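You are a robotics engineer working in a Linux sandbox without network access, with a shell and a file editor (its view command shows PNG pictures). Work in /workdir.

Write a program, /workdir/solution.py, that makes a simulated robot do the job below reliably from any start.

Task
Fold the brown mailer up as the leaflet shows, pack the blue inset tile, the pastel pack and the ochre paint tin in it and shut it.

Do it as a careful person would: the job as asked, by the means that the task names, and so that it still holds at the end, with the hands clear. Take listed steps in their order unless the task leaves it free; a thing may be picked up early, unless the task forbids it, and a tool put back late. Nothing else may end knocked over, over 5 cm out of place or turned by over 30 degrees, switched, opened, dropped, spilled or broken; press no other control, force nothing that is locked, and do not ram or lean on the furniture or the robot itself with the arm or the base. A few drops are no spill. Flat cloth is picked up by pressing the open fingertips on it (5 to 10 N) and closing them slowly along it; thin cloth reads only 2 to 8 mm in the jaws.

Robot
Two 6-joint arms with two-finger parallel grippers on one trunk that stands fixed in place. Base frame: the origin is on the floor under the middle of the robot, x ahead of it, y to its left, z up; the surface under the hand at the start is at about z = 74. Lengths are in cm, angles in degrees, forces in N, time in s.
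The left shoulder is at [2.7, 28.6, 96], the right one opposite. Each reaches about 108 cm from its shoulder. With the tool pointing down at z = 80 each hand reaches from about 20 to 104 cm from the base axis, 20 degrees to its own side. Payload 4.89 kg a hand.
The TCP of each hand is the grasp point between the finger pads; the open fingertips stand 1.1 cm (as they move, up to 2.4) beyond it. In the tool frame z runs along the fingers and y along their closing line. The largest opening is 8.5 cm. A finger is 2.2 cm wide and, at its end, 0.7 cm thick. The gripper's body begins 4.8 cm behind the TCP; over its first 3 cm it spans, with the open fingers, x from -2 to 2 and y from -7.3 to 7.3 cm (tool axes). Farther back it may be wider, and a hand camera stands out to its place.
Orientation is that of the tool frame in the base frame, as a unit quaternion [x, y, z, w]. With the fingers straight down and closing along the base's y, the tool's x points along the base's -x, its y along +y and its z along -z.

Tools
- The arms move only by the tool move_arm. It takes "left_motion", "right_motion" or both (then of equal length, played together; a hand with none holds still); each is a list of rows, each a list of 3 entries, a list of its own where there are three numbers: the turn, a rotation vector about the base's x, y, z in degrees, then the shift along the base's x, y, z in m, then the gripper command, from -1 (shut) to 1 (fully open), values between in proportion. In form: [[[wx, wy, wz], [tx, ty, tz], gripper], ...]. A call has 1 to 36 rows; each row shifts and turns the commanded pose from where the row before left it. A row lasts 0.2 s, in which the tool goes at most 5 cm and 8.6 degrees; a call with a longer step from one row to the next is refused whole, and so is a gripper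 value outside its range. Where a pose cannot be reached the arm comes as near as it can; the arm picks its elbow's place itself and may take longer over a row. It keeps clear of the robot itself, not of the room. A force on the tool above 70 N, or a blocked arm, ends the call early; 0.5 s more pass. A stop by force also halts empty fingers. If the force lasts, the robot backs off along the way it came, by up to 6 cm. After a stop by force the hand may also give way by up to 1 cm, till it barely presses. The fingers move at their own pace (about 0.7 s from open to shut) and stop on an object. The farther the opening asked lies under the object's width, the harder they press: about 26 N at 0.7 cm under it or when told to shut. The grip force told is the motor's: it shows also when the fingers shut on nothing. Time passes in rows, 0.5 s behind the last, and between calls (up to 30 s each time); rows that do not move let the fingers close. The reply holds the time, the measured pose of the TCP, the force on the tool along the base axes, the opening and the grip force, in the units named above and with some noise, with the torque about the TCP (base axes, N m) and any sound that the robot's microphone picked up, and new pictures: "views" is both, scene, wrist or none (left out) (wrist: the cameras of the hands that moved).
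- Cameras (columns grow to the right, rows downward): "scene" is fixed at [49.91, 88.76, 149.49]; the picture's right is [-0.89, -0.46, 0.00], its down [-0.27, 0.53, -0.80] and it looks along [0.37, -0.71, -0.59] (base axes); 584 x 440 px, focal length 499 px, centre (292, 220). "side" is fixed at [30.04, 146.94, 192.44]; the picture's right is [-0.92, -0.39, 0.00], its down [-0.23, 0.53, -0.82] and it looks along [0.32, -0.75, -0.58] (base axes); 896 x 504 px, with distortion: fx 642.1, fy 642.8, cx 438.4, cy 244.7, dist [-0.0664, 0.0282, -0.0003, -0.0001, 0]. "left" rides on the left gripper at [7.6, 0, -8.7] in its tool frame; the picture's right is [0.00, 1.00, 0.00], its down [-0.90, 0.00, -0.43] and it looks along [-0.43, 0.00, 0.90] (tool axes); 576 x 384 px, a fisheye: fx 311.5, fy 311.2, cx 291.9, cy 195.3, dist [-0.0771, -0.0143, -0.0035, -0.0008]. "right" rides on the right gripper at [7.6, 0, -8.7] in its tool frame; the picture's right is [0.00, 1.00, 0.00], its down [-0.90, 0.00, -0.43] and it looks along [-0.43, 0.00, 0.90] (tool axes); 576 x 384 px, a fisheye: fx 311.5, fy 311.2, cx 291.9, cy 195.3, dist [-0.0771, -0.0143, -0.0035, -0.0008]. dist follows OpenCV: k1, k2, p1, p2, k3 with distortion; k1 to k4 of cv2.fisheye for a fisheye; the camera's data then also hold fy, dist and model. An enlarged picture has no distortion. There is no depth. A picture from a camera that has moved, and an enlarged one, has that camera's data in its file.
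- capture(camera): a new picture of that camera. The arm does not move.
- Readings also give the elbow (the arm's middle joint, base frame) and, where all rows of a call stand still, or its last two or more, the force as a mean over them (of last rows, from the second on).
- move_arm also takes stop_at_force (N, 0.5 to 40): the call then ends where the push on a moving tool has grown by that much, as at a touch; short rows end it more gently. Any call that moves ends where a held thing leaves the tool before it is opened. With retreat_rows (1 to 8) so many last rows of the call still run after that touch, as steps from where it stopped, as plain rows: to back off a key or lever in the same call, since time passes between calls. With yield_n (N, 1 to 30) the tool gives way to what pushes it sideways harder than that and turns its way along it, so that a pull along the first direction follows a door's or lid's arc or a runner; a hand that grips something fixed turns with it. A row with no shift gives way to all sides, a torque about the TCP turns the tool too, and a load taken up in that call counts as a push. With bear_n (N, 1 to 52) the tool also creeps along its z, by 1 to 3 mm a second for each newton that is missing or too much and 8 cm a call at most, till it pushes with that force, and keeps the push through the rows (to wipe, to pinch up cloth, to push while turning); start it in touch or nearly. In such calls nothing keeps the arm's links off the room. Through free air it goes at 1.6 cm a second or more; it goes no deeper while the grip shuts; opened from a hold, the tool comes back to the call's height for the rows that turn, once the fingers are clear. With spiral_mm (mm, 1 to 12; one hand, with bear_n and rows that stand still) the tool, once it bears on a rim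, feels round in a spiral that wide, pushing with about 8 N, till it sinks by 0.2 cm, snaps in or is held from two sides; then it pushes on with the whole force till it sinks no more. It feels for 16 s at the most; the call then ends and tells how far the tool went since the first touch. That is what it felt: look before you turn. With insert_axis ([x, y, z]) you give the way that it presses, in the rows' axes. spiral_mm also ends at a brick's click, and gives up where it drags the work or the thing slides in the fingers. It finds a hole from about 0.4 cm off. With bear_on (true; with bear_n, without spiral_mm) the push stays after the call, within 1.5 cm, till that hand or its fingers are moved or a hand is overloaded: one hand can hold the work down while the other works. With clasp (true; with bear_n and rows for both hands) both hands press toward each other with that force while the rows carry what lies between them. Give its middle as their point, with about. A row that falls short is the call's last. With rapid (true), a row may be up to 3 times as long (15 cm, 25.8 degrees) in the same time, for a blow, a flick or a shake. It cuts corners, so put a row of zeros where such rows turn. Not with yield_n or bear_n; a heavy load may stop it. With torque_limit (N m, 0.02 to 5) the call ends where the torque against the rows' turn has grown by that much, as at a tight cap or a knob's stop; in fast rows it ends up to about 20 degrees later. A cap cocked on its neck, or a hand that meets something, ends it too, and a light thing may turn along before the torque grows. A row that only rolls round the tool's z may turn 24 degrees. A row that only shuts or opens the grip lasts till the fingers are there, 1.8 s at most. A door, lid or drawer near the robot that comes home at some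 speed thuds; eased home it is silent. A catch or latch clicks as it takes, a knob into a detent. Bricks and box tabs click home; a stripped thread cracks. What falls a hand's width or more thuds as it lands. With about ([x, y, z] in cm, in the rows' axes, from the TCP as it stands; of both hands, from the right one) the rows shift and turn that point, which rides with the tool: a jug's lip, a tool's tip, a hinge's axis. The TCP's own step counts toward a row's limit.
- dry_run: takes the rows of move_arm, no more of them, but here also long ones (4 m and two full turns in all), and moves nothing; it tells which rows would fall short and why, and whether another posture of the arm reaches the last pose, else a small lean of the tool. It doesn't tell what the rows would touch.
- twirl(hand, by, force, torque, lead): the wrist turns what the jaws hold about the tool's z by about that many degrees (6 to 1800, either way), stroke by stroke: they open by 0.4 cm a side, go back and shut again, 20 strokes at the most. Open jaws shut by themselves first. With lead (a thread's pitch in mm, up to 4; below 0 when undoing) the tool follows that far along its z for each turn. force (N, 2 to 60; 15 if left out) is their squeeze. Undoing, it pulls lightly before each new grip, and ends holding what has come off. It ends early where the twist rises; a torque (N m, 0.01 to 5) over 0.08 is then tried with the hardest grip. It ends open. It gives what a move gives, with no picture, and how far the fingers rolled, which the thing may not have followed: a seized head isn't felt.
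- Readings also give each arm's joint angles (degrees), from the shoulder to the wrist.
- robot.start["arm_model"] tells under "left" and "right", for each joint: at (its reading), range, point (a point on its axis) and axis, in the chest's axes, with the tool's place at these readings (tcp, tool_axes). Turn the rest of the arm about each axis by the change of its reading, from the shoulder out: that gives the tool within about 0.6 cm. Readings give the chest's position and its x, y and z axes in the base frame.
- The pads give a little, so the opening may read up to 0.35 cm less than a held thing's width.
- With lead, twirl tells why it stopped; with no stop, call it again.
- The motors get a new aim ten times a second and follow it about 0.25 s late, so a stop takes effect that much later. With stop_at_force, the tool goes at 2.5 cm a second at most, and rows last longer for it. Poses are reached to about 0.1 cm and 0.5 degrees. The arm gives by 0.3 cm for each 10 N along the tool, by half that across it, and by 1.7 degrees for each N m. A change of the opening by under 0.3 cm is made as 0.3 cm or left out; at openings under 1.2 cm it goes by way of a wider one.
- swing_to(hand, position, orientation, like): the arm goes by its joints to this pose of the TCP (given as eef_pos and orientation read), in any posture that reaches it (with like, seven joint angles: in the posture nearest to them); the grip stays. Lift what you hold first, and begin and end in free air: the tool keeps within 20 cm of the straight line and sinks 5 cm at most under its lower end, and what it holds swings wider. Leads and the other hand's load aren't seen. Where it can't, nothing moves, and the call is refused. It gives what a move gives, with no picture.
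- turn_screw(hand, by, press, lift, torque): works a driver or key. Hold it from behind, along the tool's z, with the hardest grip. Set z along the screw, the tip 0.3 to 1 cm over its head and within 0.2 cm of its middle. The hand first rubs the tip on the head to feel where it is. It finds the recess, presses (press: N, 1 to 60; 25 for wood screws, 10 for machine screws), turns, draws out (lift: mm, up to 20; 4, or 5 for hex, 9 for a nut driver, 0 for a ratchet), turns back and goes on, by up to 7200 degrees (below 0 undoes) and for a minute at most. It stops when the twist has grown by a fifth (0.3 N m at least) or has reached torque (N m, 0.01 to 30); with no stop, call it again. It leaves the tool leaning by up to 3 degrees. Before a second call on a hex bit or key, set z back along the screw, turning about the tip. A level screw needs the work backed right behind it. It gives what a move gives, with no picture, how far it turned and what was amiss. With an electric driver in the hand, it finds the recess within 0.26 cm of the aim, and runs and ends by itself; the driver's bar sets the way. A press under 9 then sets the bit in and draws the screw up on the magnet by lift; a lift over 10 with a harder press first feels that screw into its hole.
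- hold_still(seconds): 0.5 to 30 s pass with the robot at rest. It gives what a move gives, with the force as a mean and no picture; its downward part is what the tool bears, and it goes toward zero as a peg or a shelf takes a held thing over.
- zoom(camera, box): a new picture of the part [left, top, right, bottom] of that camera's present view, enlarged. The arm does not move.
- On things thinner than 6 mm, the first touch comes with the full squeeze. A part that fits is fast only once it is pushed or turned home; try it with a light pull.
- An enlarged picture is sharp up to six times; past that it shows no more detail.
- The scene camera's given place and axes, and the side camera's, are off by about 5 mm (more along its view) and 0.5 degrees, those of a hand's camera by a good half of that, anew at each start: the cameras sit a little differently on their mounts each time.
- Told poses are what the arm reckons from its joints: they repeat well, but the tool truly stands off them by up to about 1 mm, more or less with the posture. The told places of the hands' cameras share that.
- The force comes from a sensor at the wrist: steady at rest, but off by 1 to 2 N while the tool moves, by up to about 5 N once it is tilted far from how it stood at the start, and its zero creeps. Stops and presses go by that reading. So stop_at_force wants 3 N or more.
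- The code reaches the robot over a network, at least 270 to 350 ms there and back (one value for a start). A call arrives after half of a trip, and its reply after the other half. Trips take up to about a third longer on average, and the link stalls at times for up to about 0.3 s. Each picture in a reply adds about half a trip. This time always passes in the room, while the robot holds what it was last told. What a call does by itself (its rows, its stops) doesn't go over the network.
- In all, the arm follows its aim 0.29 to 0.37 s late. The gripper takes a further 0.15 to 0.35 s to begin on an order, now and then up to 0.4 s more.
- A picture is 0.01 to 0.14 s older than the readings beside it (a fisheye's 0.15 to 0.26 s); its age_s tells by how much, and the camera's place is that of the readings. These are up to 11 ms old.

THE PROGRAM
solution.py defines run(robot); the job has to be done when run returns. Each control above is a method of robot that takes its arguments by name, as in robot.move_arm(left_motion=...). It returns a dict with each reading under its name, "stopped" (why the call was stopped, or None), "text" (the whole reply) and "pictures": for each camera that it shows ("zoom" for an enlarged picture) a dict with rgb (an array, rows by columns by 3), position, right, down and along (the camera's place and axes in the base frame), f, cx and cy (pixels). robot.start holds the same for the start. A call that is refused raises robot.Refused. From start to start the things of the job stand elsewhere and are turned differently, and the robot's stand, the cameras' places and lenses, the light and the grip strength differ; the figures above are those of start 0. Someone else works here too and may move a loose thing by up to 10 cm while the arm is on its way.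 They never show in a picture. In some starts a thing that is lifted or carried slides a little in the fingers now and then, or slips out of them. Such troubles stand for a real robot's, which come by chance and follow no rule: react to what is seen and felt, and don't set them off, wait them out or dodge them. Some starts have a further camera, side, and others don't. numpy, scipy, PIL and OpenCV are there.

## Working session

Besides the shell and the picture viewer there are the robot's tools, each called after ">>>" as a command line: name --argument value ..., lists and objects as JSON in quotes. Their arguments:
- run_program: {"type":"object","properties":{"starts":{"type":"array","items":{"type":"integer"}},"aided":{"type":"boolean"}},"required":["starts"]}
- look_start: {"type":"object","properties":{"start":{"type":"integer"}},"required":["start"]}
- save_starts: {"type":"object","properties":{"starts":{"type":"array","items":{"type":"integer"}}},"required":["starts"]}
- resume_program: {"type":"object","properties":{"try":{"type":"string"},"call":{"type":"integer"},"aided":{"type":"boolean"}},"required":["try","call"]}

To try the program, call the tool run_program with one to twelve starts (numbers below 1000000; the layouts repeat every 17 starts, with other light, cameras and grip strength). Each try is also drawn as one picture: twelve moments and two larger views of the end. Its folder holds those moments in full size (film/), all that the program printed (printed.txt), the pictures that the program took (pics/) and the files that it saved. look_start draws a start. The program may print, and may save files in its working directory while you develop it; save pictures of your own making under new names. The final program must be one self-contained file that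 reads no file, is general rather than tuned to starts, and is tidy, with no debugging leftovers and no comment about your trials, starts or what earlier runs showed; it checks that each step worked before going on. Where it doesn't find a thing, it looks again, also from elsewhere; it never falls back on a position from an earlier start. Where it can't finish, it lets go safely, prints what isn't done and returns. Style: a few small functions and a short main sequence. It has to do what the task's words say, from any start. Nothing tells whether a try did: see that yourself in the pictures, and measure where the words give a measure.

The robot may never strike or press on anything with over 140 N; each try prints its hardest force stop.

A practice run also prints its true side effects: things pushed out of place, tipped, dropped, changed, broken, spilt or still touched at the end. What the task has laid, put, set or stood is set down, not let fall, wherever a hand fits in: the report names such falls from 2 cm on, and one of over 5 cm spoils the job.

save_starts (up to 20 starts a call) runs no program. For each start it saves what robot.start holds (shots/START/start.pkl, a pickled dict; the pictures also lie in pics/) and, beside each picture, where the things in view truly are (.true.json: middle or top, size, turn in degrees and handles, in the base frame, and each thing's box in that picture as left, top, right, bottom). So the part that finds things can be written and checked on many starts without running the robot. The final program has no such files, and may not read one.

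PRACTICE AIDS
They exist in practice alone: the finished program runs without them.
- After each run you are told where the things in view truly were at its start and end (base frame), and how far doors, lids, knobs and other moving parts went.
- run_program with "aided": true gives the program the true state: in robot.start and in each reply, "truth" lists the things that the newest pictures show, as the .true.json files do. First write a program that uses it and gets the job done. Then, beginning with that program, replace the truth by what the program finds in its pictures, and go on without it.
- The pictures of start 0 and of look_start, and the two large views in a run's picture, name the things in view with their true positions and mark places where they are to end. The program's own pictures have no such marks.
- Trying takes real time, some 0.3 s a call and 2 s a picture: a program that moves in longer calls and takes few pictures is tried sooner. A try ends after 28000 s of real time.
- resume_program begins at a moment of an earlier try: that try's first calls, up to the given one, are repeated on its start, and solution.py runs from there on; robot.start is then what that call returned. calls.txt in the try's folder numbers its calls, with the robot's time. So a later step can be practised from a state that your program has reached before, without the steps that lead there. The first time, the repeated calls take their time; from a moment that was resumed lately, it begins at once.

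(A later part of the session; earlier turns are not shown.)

>>> run_program --starts '[8,0,1,2,4,5]' --aided true

```text
start 8: the program ran to its end; ended at 768 s after 338 calls; force stops 0; side effects: none; picture: runs/038_start8/film.png
truly, at the start (base frame, cm): brown mailer middle [76.0, -4.8, 74.1], turned -123.0 degrees; blue inset tile middle [83.1, 29.7, 74.8], turned -57.0 degrees; brown mailer inside top [76.3, -5.0, 74.3], turned -123.0 degrees; pastel pack middle [75.2, -38.2, 74.8], turned 5.0 degrees; ochre paint tin middle [84.0, -33.4, 74.8], turned -88.0 degrees; brown mailer left front ear middle [75.1, 11.1, 74.1], turned to -0.0 degrees (shut 90.0, open 0.0); brown mailer front wall middle [68.0, 0.4, 74.1], turned to 0.0 degrees (shut 90.0, open 0.0); brown mailer left wall top middle [85.2, 9.5, 74.1], turned to 0.0 degrees (shut 90.0, open 0.0); brown mailer right inner wall middle [64.9, -21.9, 74.1], turned to 0.0 degrees (shut 90.0, open 0.0); brown mailer left outer wall middle [83.3, 6.6, 74.1], turned to 0.0 degrees (shut 90.0, open 0.0); brown mailer left inner wall middle [87.1, 12.4, 74.1], turned to 0.0 degrees (shut 90.0, open 0.0); brown mailer right wall top middle [66.7, -19.0, 74.1], turned to 0.0 degrees (shut 90.0, open 0.0); brown mailer right back ear middle [76.9, -20.7, 74.1], turned to 0.0 degrees (shut 90.0, open 0.0); brown mailer right outer wall middle [68.6, -16.1, 74.1], turned to 0.0 degrees (shut 90.0, open 0.0); brown mailer right lid wing middle [85.7, -24.8, 74.1], turned to 0.0 degrees (shut 90.0, open 0.0); brown mailer right front ear middle [61.1, -10.4, 74.1], turned to -0.0 degrees (shut 90.0, open 0.0)
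truly, at the end (base frame, cm): brown mailer middle [67.1, -4.3, 74.1], turned -91.0 degrees; blue inset tile middle [64.4, -1.3, 75.1], turned -92.0 degrees; brown mailer inside top [67.5, -4.3, 74.3], turned -91.0 degrees; pastel pack middle [67.6, -7.7, 75.1], turned -1.0 degrees; ochre paint tin middle [70.6, -1.5, 75.1], turned -98.0 degrees; brown mailer right wall top middle [66.9, -14.3, 80.5], turned to 86.5 degrees (shut 90.0, open 0.0); brown mailer left wall top middle [67.4, 5.7, 80.5], turned to 89.3 degrees (shut 90.0, open 0.0); brown mailer right outer wall middle [66.9, -14.6, 77.3], turned to 89.6 degrees (shut 90.0, open 0.0); brown mailer left outer wall middle [67.4, 6.1, 77.3], turned to 89.6 degrees (shut 90.0, open 0.0); brown mailer right front ear middle [63.3, -14.2, 77.2], turned to 89.6 degrees (shut 90.0, open 0.0); brown mailer left front ear middle [63.8, 5.8, 77.2], turned to 89.7 degrees (shut 90.0, open 0.0); brown mailer right inner wall middle [66.9, -13.9, 77.4], turned to 92.8 degrees (shut 90.0, open 0.0); brown mailer left inner wall middle [67.4, 5.4, 77.4], turned to 90.0 degrees (shut 90.0, open 0.0); brown mailer right lid wing middle [66.9, -13.3, 77.9], turned to 95.2 degrees (shut 90.0, open 0.0); brown mailer left lid wing middle [67.4, 4.7, 77.9], turned to 95.7 degrees (shut 90.0, open 0.0); brown mailer right back ear middle [70.4, -14.4, 77.2], turned to 89.6 degrees (shut 90.0, open 0.0)
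truly, parts that move: brown mailer left front ear turns from 90 (shut) to 0 (open) degrees: -0 at the start, -4.9 to 163.1 on the way, 89.7 at the end; brown mailer front wall turns from 90 (shut) to 0 (open) degrees: 0 at the start, 0 to 137.2 on the way, 89.4 at the end; brown mailer left wall top turns from 90 (shut) to 0 (open) degrees: 0 at the start, -0.2 to 99.3 on the way, 89.3 at the end; brown mailer right inner wall turns from 90 (shut) to 0 (open) degrees: 0 at the start, 0 to 110 on the way, 92.8 at the end; brown mailer left outer wall turns from 90 (shut) to 0 (open) degrees: 0 at the start, 0 to 90.4 on the way, 89.6 at the end; brown mailer left inner wall turns from 90 (shut) to 0 (open) degrees: 0 at the start, 0 to 108.9 on the way, 90 at the end; brown mailer right wall top turns from 90 (shut) to 0 (open) degrees: 0 at the start, -0.2 to 99.4 on the way, 86.5 at the end; brown mailer right back ear turns from 90 (shut) to 0 (open) degrees: 0 at the start, -51.7 to 146.9 on the way, 89.6 at the end

start 0: the program ran to its end; ended at 728 s after 309 calls; force stops 0; side effects: none; picture: runs/038_start0/film.png
truly, at the start (base frame, cm): brown mailer middle [70.6, 3.4, 74.1], turned -101.0 degrees; blue inset tile middle [83.0, 28.3, 74.8], turned -108.0 degrees; brown mailer inside top [71.0, 3.3, 74.3], turned -101.0 degrees; pastel pack middle [67.7, -28.0, 74.8], turned 19.0 degrees; ochre paint tin middle [76.9, -32.4, 74.8], turned -62.0 degrees; brown mailer right inner wall middle [66.8, -16.7, 74.1], turned to 0.0 degrees (shut 90.0, open 0.0); brown mailer right wall top middle [67.5, -13.3, 74.1], turned to 0.0 degrees (shut 90.0, open 0.0); brown mailer right outer wall middle [68.1, -9.9, 74.1], turned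 to 0.0 degrees (shut 90.0, open 0.0); brown mailer right back ear middle [77.5, -11.0, 74.1], turned to 0.0 degrees (shut 90.0, open 0.0); brown mailer right front ear middle [59.0, -7.5, 74.1], turned to -0.0 degrees (shut 90.0, open 0.0); brown mailer left front ear middle [63.7, 17.8, 74.1], turned to -0.0 degrees (shut 90.0, open 0.0); brown mailer right lid wing middle [87.2, -11.5, 74.1], turned to 0.0 degrees (shut 90.0, open 0.0); brown mailer front wall middle [61.3, 5.1, 74.1], turned to 0.0 degrees (shut 90.0, open 0.0); brown mailer left outer wall middle [73.1, 16.6, 74.1], turned to 0.0 degrees (shut 90.0, open 0.0); brown mailer left wall top middle [73.8, 20.1, 74.1], turned to 0.0 degrees (shut 90.0, open 0.0); brown mailer left inner wall middle [74.4, 23.4, 74.1], turned to 0.0 degrees (shut 90.0, open 0.0)
truly, at the end (base frame, cm): brown mailer middle [67.4, -4.7, 74.1], turned -90.0 degrees; blue inset tile middle [64.6, -1.6, 75.1], turned -90.0 degrees; brown mailer inside top [67.8, -4.7, 74.3], turned -90.0 degrees; pastel pack middle [67.8, -8.0, 75.1], turned 0.0 degrees; ochre paint tin middle [70.5, -1.6, 75.1], turned -70.0 degrees; brown mailer right wall top middle [67.4, -14.7, 80.5], turned to 88.4 degrees (shut 90.0, open 0.0); brown mailer left wall top middle [67.4, 5.4, 80.4], turned to 91.2 degrees (shut 90.0, open 0.0); brown mailer left outer wall middle [67.4, 5.7, 77.3], turned to 89.6 degrees (shut 90.0, open 0.0); brown mailer right outer wall middle [67.4, -15.0, 77.3], turned to 89.6 degrees (shut 90.0, open 0.0); brown mailer left front ear middle [63.8, 5.4, 77.2], turned to 89.6 degrees (shut 90.0, open 0.0); brown mailer right front ear middle [63.8, -14.7, 77.2], turned to 89.6 degrees (shut 90.0, open 0.0);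 brown mailer right inner wall middle [67.4, -14.3, 77.4], turned to 90.9 degrees (shut 90.0, open 0.0); brown mailer left inner wall middle [67.4, 5.0, 77.3], turned to 88.1 degrees (shut 90.0, open 0.0); brown mailer left lid wing middle [67.4, 4.3, 78.0], turned to 95.7 degrees (shut 90.0, open 0.0); brown mailer right lid wing middle [67.4, -13.6, 78.0], turned to 95.7 degrees (shut 90.0, open 0.0); brown mailer right back ear middle [70.9, -14.7, 77.1], turned to 89.6 degrees (shut 90.0, open 0.0)
truly, parts that move: brown mailer right inner wall turns from 90 (shut) to 0 (open) degrees: 0 at the start, 0 to 109.8 on the way, 90.9 at the end; brown mailer right wall top turns from 90 (shut) to 0 (open) degrees: 0 at the start, -0.1 to 99.4 on the way, 88.4 at the end; brown mailer right outer wall turns from 90 (shut) to 0 (open) degrees: 0 at the start, 0 to 90.4 on the way, 89.6 at the end; brown mailer right back ear turns from 90 (shut) to 0 (open) degrees: 0 at the start, -48.5 to 147.7 on the way, 89.6 at the end; brown mailer right front ear turns from 90 (shut) to 0 (open) degrees: -0 at the start, -7.2 to 159.4 on the way, 89.6 at the end; brown mailer left front ear turns from 90 (shut) to 0 (open) degrees: -0 at the start, -7.2 to 159.4 on the way, 89.6 at the end; brown mailer right lid wing turns from 90 (shut) to 0 (open) degrees: 0 at the start, 0 to 161.1 on the way, 95.7 at the end; brown mailer front wall turns from 90 (shut) to 0 (open) degrees: 0 at the start, 0 to 138.3 on the way, 89.4 at the end

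start 1: the program ran to its end; ended at 671 s after 281 calls; force stops 0; side effects: order box lid is still touched; order box left roll is still touched; picture: runs/038_start1/film.png
truly, at the start (base frame, cm): brown mailer middle [71.3, -2.1, 74.1], turned -100.0 degrees; blue inset tile middle [80.7, 33.3, 74.8], turned -80.0 degrees; brown mailer inside top [71.7, -2.1, 74.3], turned -100.0 degrees; pastel pack middle [71.0, -30.7, 74.8], turned -12.0 degrees; ochre paint tin middle [91.3, -25.0, 74.8], turned -102.0 degrees; brown mailer left front ear middle [64.1, 12.2, 74.1], turned to -0.0 degrees (shut 90.0, open 0.0); brown mailer left inner wall middle [74.7, 18.1, 74.1], turned to 0.0 degrees (shut 90.0, open 0.0); brown mailer left wall top middle [74.1, 14.7, 74.1], turned to 0.0 degrees (shut 90.0, open 0.0); brown mailer left outer wall middle [73.5, 11.2, 74.1], turned to 0.0 degrees (shut 90.0, open 0.0); brown mailer right inner wall middle [67.8, -22.2, 74.1], turned to 0.0 degrees (shut 90.0, open 0.0); brown mailer front wall middle [61.9, -0.5, 74.1], turned to 0.0 degrees (shut 90.0, open 0.0); brown mailer left back ear middle [82.7, 9.0, 74.1], turned to 0.0 degrees (shut 90.0, open 0.0); brown mailer right wall top middle [68.4, -18.8, 74.1], turned to 0.0 degrees (shut 90.0, open 0.0); brown mailer right outer wall middle [69.0, -15.4, 74.1], turned to 0.0 degrees (shut 90.0, open 0.0); brown mailer right front ear middle [59.8, -13.2, 74.1], turned to -0.0 degrees (shut 90.0, open 0.0); brown mailer right back ear middle [78.4, -16.3, 74.1], turned to 0.0 degrees (shut 90.0, open 0.0)
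truly, at the end (base frame, cm): brown mailer middle [66.1, -4.4, 74.1], turned -98.0 degrees; blue inset tile middle [63.9, -1.2, 75.1], turned -97.0 degrees; brown mailer inside top [66.5, -4.4, 74.3], turned -98.0 degrees; pastel pack middle [66.1, -7.7, 75.1], turned -9.0 degrees; ochre paint tin middle [69.4, -1.8, 75.1], turned -122.0 degrees; brown mailer left wall top middle [67.6, 5.5, 80.4], turned to 95.0 degrees (shut 90.0, open 0.0); brown mailer left lid wing middle [69.7, 5.9, 85.6], turned to 51.2 degrees (shut 90.0, open 0.0); brown mailer left outer wall middle [67.6, 5.9, 77.3], turned to 89.6 degrees (shut 90.0, open 0.0); brown mailer left inner wall middle [67.5, 5.2, 77.3], turned to 85.4 degrees (shut 90.0, open 0.0); brown mailer tuck flap middle [64.6, -4.2, 91.8], turned to 67.9 degrees (shut 90.0, open 0.0); brown mailer left front ear middle [64.1, 6.0, 77.2], turned to 89.6 degrees (shut 90.0, open 0.0); brown mailer left back ear middle [71.0, 5.0, 77.1], turned to 89.6 degrees (shut 90.0, open 0.0); brown mailer lid middle [69.9, -4.9, 86.2], turned to 22.3 degrees (shut 90.0, open 0.0); brown mailer right lid wing middle [66.4, -13.6, 85.4], turned to 93.9 degrees (shut 90.0, open 0.0); brown mailer front wall middle [59.8, -3.5, 77.3], turned to 89.8 degrees (shut 90.0, open 0.0); brown mailer back wall middle [72.4, -5.3, 77.3], turned to 91.2 degrees (shut 90.0, open 0.0)
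truly, parts that move: brown mailer left front ear turns from 90 (shut) to 0 (open) degrees: -0 at the start, -8.4 to 166 on the way, 89.6 at the end; brown mailer left inner wall turns from 90 (shut) to 0 (open) degrees: 0 at the start, 0 to 109.6 on the way, 85.4 at the end; brown mailer left wall top turns from 90 (shut) to 0 (open) degrees: 0 at the start, -0.2 to 99.3 on the way, 95 at the end; brown mailer left outer wall turns from 90 (shut) to 0 (open) degrees: 0 at the start, 0 to 90.4 on the way, 89.6 at the end; brown mailer right inner wall turns from 90 (shut) to 0 (open) degrees: 0 at the start, 0 to 110.6 on the way, 89.5 at the end; brown mailer front wall turns from 90 (shut) to 0 (open) degrees: 0 at the start, 0 to 138.9 on the way, 89.8 at the end; brown mailer left back ear turns from 90 (shut) to 0 (open) degrees: 0 at the start, -27.5 to 145.6 on the way, 89.6 at the end; brown mailer right wall top turns from 90 (shut) to 0 (open) degrees: 0 at the start, -0.2 to 99.5 on the way, 89.9 at the end
Not finished: the lid's wings do not go in.

start 2: the program ran to its end; ended at 714 s after 295 calls; force stops 0; side effects: none; picture: runs/038_start2/film.png
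truly, at the start (base frame, cm): brown mailer middle [72.3, -1.5, 74.1], turned -114.0 degrees; blue inset tile middle [65.0, 21.6, 74.8], turned -93.0 degrees; brown mailer inside top [72.6, -1.6, 74.3], turned -114.0 degrees; pastel pack middle [73.8, -38.6, 74.8], turned -32.0 degrees; ochre paint tin middle [83.9, -31.4, 74.8], turned -53.0 degrees; brown mailer front wall middle [63.6, 2.4, 74.1], turned to 0.0 degrees (shut 90.0, open 0.0); brown mailer left front ear middle [68.9, 14.1, 74.1], turned to -0.0 degrees (shut 90.0, open 0.0); brown mailer right inner wall middle [64.0, -20.1, 74.1], turned to 0.0 degrees (shut 90.0, open 0.0); brown mailer right front ear middle [58.5, -9.4, 74.1], turned to -0.0 degrees (shut 90.0, open 0.0); brown mailer right wall top middle [65.4, -17.0, 74.1], turned to 0.0 degrees (shut 90.0, open 0.0); brown mailer left outer wall middle [77.8, 10.9, 74.1], turned to 0.0 degrees (shut 90.0, open 0.0); brown mailer left wall top middle [79.2, 14.0, 74.1], turned to 0.0 degrees (shut 90.0, open 0.0); brown mailer right outer wall middle [66.8, -13.8, 74.1], turned to 0.0 degrees (shut 90.0, open 0.0); brown mailer right back ear middle [75.7, -17.1, 74.1], turned to 0.0 degrees (shut 90.0, open 0.0); brown mailer left inner wall middle [80.6, 17.2, 74.1], turned to 0.0 degrees (shut 90.0, open 0.0); brown mailer right lid wing middle [85.0, -19.8, 74.1], turned to 0.0 degrees (shut 90.0, open 0.0)
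truly, at the end (base frame, cm): brown mailer middle [67.3, -4.1, 74.1], turned -92.0 degrees; blue inset tile middle [64.5, -1.0, 75.1], turned -92.0 degrees; brown mailer inside top [67.7, -4.1, 74.3], turned -92.0 degrees; pastel pack middle [67.7, -7.4, 75.1], turned -2.0 degrees; ochre paint tin middle [70.6, -1.2, 75.1], turned -64.0 degrees; brown mailer left wall top middle [67.6, 5.9, 80.4], turned to 94.9 degrees (shut 90.0, open 0.0); brown mailer right wall top middle [66.9, -14.1, 80.5], turned to 87.8 degrees (shut 90.0, open 0.0); brown mailer left outer wall middle [67.6, 6.2, 77.3], turned to 89.6 degrees (shut 90.0, open 0.0); brown mailer left front ear middle [64.0, 6.0, 77.2], turned to 89.6 degrees (shut 90.0, open 0.0); brown mailer right outer wall middle [66.9, -14.5, 77.3], turned to 89.6 degrees (shut 90.0, open 0.0); brown mailer left inner wall middle [67.6, 5.6, 77.3], turned to 85.4 degrees (shut 90.0, open 0.0); brown mailer left lid wing middle [67.6, 4.8, 78.0], turned to 96.0 degrees (shut 90.0, open 0.0); brown mailer right inner wall middle [66.9, -13.7, 77.4], turned to 91.6 degrees (shut 90.0, open 0.0); brown mailer right lid wing middle [67.0, -13.1, 78.0], turned to 95.3 degrees (shut 90.0, open 0.0); brown mailer left back ear middle [71.1, 5.8, 77.1], turned to 89.6 degrees (shut 90.0, open 0.0); brown mailer right back ear middle [70.4, -14.2, 77.1], turned to 89.6 degrees (shut 90.0, open 0.0)
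truly, parts that move: brown mailer front wall turns from 90 (shut) to 0 (open) degrees: 0 at the start, 0 to 137.1 on the way, 89.4 at the end; brown mailer left front ear turns from 90 (shut) to 0 (open) degrees: -0 at the start, -4.7 to 160.2 on the way, 89.6 at the end; brown mailer right inner wall turns from 90 (shut) to 0 (open) degrees: 0 at the start, 0 to 109.7 on the way, 91.6 at the end; brown mailer right front ear turns from 90 (shut) to 0 (open) degrees: -0 at the start, -4.7 to 159.9 on the way, 89.6 at the end; brown mailer right wall top turns from 90 (shut) to 0 (open) degrees: 0 at the start, -0.1 to 99.4 on the way, 87.8 at the end; brown mailer left outer wall turns from 90 (shut) to 0 (open) degrees: 0 at the start, 0 to 90.4 on the way, 89.6 at the end; brown mailer left wall top turns from 90 (shut) to 0 (open) degrees: 0 at the start, -0.2 to 99.3 on the way, 94.9 at the end; brown mailer right outer wall turns from 90 (shut) to 0 (open) degrees: 0 at the start, 0 to 90.4 on the way, 89.6 at the end

start 4: the program ran to its end; ended at 766 s after 329 calls; force stops 0; side effects: order box left dust is still touched; order box left roll is still touched; picture: runs/038_start4/film.png
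truly, at the start (base frame, cm): brown mailer middle [72.4, -5.1, 74.1], turned -118.0 degrees; blue inset tile middle [69.0, 34.3, 74.8], turned -54.0 degrees; brown mailer inside top [72.8, -5.3, 74.3], turned -118.0 degrees; pastel pack middle [74.9, -29.6, 74.8], turned 2.0 degrees; ochre paint tin middle [78.8, -36.8, 74.8], turned -93.0 degrees; brown mailer right inner wall middle [62.8, -23.1, 74.1], turned to 0.0 degrees (shut 90.0, open 0.0); brown mailer left front ear middle [70.2, 10.7, 74.1], turned to -0.0 degrees (shut 90.0, open 0.0); brown mailer right wall top middle [64.4, -20.1, 74.1], turned to 0.0 degrees (shut 90.0, open 0.0); brown mailer right outer wall middle [66.0, -17.0, 74.1], turned to 0.0 degrees (shut 90.0, open 0.0); brown mailer right front ear middle [58.0, -12.0, 74.1], turned to -0.0 degrees (shut 90.0, open 0.0); brown mailer front wall middle [64.0, -0.6, 74.1], turned to 0.0 degrees (shut 90.0, open 0.0); brown mailer left outer wall middle [78.8, 6.8, 74.1], turned to 0.0 degrees (shut 90.0, open 0.0); brown mailer left wall top middle [80.5, 9.9, 74.1], turned to 0.0 degrees (shut 90.0, open 0.0); brown mailer right back ear middle [74.6, -20.9, 74.1], turned to 0.0 degrees (shut 90.0, open 0.0); brown mailer left inner wall middle [82.1, 12.9, 74.1], turned to 0.0 degrees (shut 90.0, open 0.0); brown mailer right lid wing middle [83.8, -24.3, 74.1], turned to 0.0 degrees (shut 90.0, open 0.0)
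truly, at the end (base frame, cm): brown mailer middle [68.0, -3.9, 74.1], turned -91.0 degrees; blue inset tile middle [65.5, -0.9, 75.1], turned -1.0 degrees; brown mailer inside top [68.4, -3.9, 74.3], turned -91.0 degrees; pastel pack middle [68.2, -7.3, 75.1], turned -1.0 degrees; ochre paint tin middle [71.0, -0.9, 75.1], turned -110.0 degrees; brown mailer left wall top middle [68.2, 6.1, 80.4], turned to 95.0 degrees (shut 90.0, open 0.0); brown mailer left lid wing middle [67.7, 5.0, 79.9], turned to 96.6 degrees (shut 90.0, open 0.0); brown mailer left outer wall middle [68.2, 6.4, 77.3], turned to 89.6 degrees (shut 90.0, open 0.0); brown mailer left inner wall middle [68.2, 5.7, 77.3], turned to 84.6 degrees (shut 90.0, open 0.0); brown mailer left front ear middle [64.7, 6.2, 77.1], turned to 89.6 degrees (shut 90.0, open 0.0); brown mailer left back ear middle [71.7, 6.0, 77.1], turned to 89.6 degrees (shut 90.0, open 0.0); brown mailer lid middle [68.2, -3.9, 82.1], turned to 73.6 degrees (shut 90.0, open 0.0); brown mailer tuck flap middle [60.1, -3.8, 81.9], turned to 54.4 degrees (shut 90.0, open 0.0); brown mailer front wall middle [61.6, -3.8, 77.3], turned to 90.7 degrees (shut 90.0, open 0.0); brown mailer back wall middle [74.3, -4.0, 77.3], turned to 91.2 degrees (shut 90.0, open 0.0); brown mailer right lid wing middle [67.3, -12.8, 79.9], turned to 96.7 degrees (shut 90.0, open 0.0)
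truly, parts that move: brown mailer right inner wall turns from 90 (shut) to 0 (open) degrees: 0 at the start, 0 to 108.7 on the way, 87.1 at the end; brown mailer left front ear turns from 90 (shut) to 0 (open) degrees: -0 at the start, -9.4 to 161.5 on the way, 89.6 at the end; brown mailer right wall top turns from 90 (shut) to 0 (open) degrees: 0 at the start, -0.2 to 99.5 on the way, 92.1 at the end; brown mailer right outer wall turns from 90 (shut) to 0 (open) degrees: 0 at the start, 0 to 90.4 on the way, 89.6 at the end; brown mailer right front ear turns from 90 (shut) to 0 (open) degrees: -0 at the start, -9.4 to 156.3 on the way, 89.6 at the end; brown mailer front wall turns from 90 (shut) to 0 (open) degrees: 0 at the start, 0 to 139.4 on the way, 90.7 at the end; brown mailer left outer wall turns from 90 (shut) to 0 (open) degrees: 0 at the start, 0 to 90.4 on the way, 89.6 at the end; brown mailer left wall top turns from 90 (shut) to 0 (open) degrees: 0 at the start, -0.2 to 99.2 on the way, 95 at the end
Not finished: the lid does not stay shut.

start 5: the program ran to its end; ended at 731 s after 309 calls; force stops 0; side effects: none; picture: runs/038_start5/film.png
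truly, at the start (base frame, cm): brown mailer middle [74.0, -2.3, 74.1], turned -93.0 degrees; blue inset tile middle [86.7, 24.6, 74.8], turned -54.0 degrees; brown mailer inside top [74.4, -2.3, 74.3], turned -93.0 degrees; pastel pack middle [68.5, -33.8, 74.8], turned -32.0 degrees; ochre paint tin middle [86.0, -23.9, 74.8], turned -82.0 degrees; brown mailer left front ear middle [65.3, 11.1, 74.1], turned to -0.0 degrees (shut 90.0, open 0.0); brown mailer left inner wall middle [75.1, 18.1, 74.1], turned to 0.0 degrees (shut 90.0, open 0.0); brown mailer left wall top middle [74.9, 14.7, 74.1], turned to 0.0 degrees (shut 90.0, open 0.0); brown mailer left outer wall middle [74.7, 11.2, 74.1], turned to 0.0 degrees (shut 90.0, open 0.0); brown mailer right front ear middle [63.9, -14.6, 74.1], turned to -0.0 degrees (shut 90.0, open 0.0); brown mailer right inner wall middle [72.9, -22.7, 74.1], turned to 0.0 degrees (shut 90.0, open 0.0); brown mailer right wall top middle [73.1, -19.3, 74.1], turned to 0.0 degrees (shut 90.0, open 0.0); brown mailer front wall middle [64.5, -1.8, 74.1], turned to 0.0 degrees (shut 90.0, open 0.0); brown mailer right outer wall middle [73.3, -15.8, 74.1], turned to 0.0 degrees (shut 90.0, open 0.0); brown mailer left back ear middle [84.1, 10.0, 74.1], turned to 0.0 degrees (shut 90.0, open 0.0); brown mailer right back ear middle [82.7, -15.6, 74.1], turned to 0.0 degrees (shut 90.0, open 0.0)
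truly, at the end (base frame, cm): brown mailer middle [67.2, -4.2, 74.1], turned -90.0 degrees; blue inset tile middle [64.5, -1.2, 75.1], turned 0.0 degrees; brown mailer inside top [67.6, -4.2, 74.3], turned -90.0 degrees; pastel pack middle [67.7, -7.6, 75.1], turned 0.0 degrees; ochre paint tin middle [70.3, -1.4, 75.1], turned -96.0 degrees; brown mailer left wall top middle [67.3, 5.8, 80.5], turned to 88.8 degrees (shut 90.0, open 0.0); brown mailer right wall top middle [67.2, -14.3, 80.5], turned to 88.5 degrees (shut 90.0, open 0.0); brown mailer left outer wall middle [67.3, 6.1, 77.3], turned to 89.6 degrees (shut 90.0, open 0.0); brown mailer right outer wall middle [67.2, -14.6, 77.3], turned to 89.6 degrees (shut 90.0, open 0.0); brown mailer left front ear middle [63.7, 5.8, 77.2], turned to 89.7 degrees (shut 90.0, open 0.0); brown mailer right front ear middle [63.7, -14.2, 77.2], turned to 89.6 degrees (shut 90.0, open 0.0); brown mailer left inner wall middle [67.3, 5.4, 77.4], turned to 90.5 degrees (shut 90.0, open 0.0); brown mailer right inner wall middle [67.2, -13.9, 77.4], turned to 90.8 degrees (shut 90.0, open 0.0); brown mailer left lid wing middle [67.3, 4.7, 77.9], turned to 95.2 degrees (shut 90.0, open 0.0); brown mailer right lid wing middle [67.3, -13.2, 77.9], turned to 95.6 degrees (shut 90.0, open 0.0); brown mailer left back ear middle [70.8, 5.8, 77.2], turned to 89.6 degrees (shut 90.0, open 0.0)
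truly, parts that move: brown mailer left front ear turns from 90 (shut) to 0 (open) degrees: -0 at the start, -4.8 to 162.4 on the way, 89.7 at the end; brown mailer left inner wall turns from 90 (shut) to 0 (open) degrees: 0 at the start, 0 to 108.2 on the way, 90.5 at the end; brown mailer left wall top turns from 90 (shut) to 0 (open) degrees: 0 at the start, -0.2 to 99.1 on the way, 88.8 at the end; brown mailer left outer wall turns from 90 (shut) to 0 (open) degrees: 0 at the start, 0 to 90.4 on the way, 89.6 at the end; brown mailer right front ear turns from 90 (shut) to 0 (open) degrees: -0 at the start, -4.8 to 158.2 on the way, 89.6 at the end; brown mailer right inner wall turns from 90 (shut) to 0 (open) degrees: 0 at the start, 0 to 107.6 on the way, 90.8 at the end; brown mailer right wall top turns from 90 (shut) to 0 (open) degrees: 0 at the start, -0.1 to 99.5 on the way, 88.5 at the end; brown mailer front wall turns from 90 (shut) to 0 (open) degrees: 0 at the start, 0 to 137.1 on the way, 89.4 at the end
```

```bash
cd /workdir && python3 sm.py 038 && ls runs 2>/dev/null | tail -5; ls
```

```text
start0 park park dd f1.5 f8.2 B=91 f7.8 f0.8 eBR=86 f1.1 eFR=94 f1.4 eBL=85 f1.4 eFL=93 B=91 tinin[3.1 3 1.1] tilein[-2.8 3.1 1.1] packin[0.5 -3.3 1.1] wR^161 f1.4 wR=96 wL^161 f2.7 wL=96 TF^114 TF=68 LID=42 f0.3 LID=90 TF=89 t727.2
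start1 park park dd f1.2 f6.0 B=91 f7.4 f0.4 eBR=87 f1.2 eFR=92 f0.7 eBL=85 f0.9 eFL=97 B=91 tinin[2.9 3 1.1] tilein[-2.7 2.9 1.1] packin[0.5 -3.4 1.1] wR^160 f3.7 wR=95 f7.4 wL=56 TF^115 TF=68 LID=22 t670.3
      FAIL lower_lid the lid's wings do not go in
      281 lower_lid tinin[2.9 3 1.1]e[-1.6 -0.4]
      281 lower_lid packin[0.5 -3.3 1.1]e[-2.2 0.1]
      281 lower_lid tilein[-2.6 2.9 1.1]e[-1.4 0.3]
      281 lower_lid err[-1.7 0 -7]
start2 park ddd f1.6 f8.7 B=91 f7.2 f1.4 eBR=86 f0.8 eFR=94 f1.5 eBL=85 f0.7 eFL=94 B=92 tinin[3.3 3 1.1] tilein[-2.8 3 1.1] packin[0.6 -3.3 1.1] wR^160 f1.7 wR=96 wL^162 f1.4 wL=96 TF^115 TF=68 LID=42 f0.5 LID=91 TF=89 t713.5
start4 park ddddd f1.9 f7.5 B=91 f8.6 f1.3 eBR=88 f0.8 eFR=92 f0.9 eBL=84 f1.2 eFL=95 B=91 tinin[2.9 3.1 1.1] tilein[-2.6 3 1.1] packin[0.3 -3.4 1.1] wR^163 f0.9 wR=97 wL^163 f1.7 wL=97 TF^115 TF=68 LID=73 f1.0 TF=54 f0.9 f1.2 t765.8
      !293 the left forearm leant on something, up to 34 N
      !293 hardest press of base, trunk or arm so far: 33 N
      !294 hardest press of base, trunk or arm so far: 33 N
      !295 hardest press of base, trunk or arm so far: 33 N
      !297 hardest press of base, trunk or arm so far: 33 N
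      !298 hardest press of base, trunk or arm so far: 33 N
      !299 hardest press of base, trunk or arm so far: 33 N
      !300 hardest press of base, trunk or arm so far: 33 N
      !301 hardest press of base, trunk or arm so far: 33 N
      !302 hardest press of base, trunk or arm so far: 33 N
      !303 hardest press of base, trunk or arm so far: 33 N
      !304 hardest press of base, trunk or arm so far: 33 N
      !305 hardest press of base, trunk or arm so far: 33 N
      !306 hardest press of base, trunk or arm so far: 33 N
start5 park park park dd f1.8 f8.3 B=92 f7.7 f0.9 eBR=86 f1.6 eFR=93 f1.3 eBL=83 f1.5 eFL=95 B=92 tinin[3.1 2.8 1.1] tilein[-2.8 3.1 1.1] packin[0.5 -3.4 1.1] wR^161 f2.0 wR=96 wL^160 f3.2 wL=95 TF^115 TF=68 LID=42 f0.6 LID=91 TF=88 t730.2
start8 park ddd park dddd f1.6 f8.5 B=92 f7.1 f0.8 eBR=86 f0.8 eFR=94 f1.0 eBL=84 f0.9 eFL=96 B=92 tinin[3.4 2.9 1.1] tilein[-2.9 3 1.1] packin[0.5 -3.4 1.1] wR^160 f2.6 wR=96 wL^161 f2.6 wL=96 TF^115 TF=68 LID=42 f0.4 LID=91 TF=88 t767.1
038_start1
038_start2
038_start4
038_start5
038_start8
dev.py
ed.py
f.py
kin.py
last.sh
lib.py
logs.sh
mk.sh
mock.py
mock2.py
mock3.py
mont.py
old
ortho.py
ov.py
p1.py
p2.py
p3.py
p4.py
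pics
runs
shots
sm.py
solution.py
start0
t.py
tv.py
v
```

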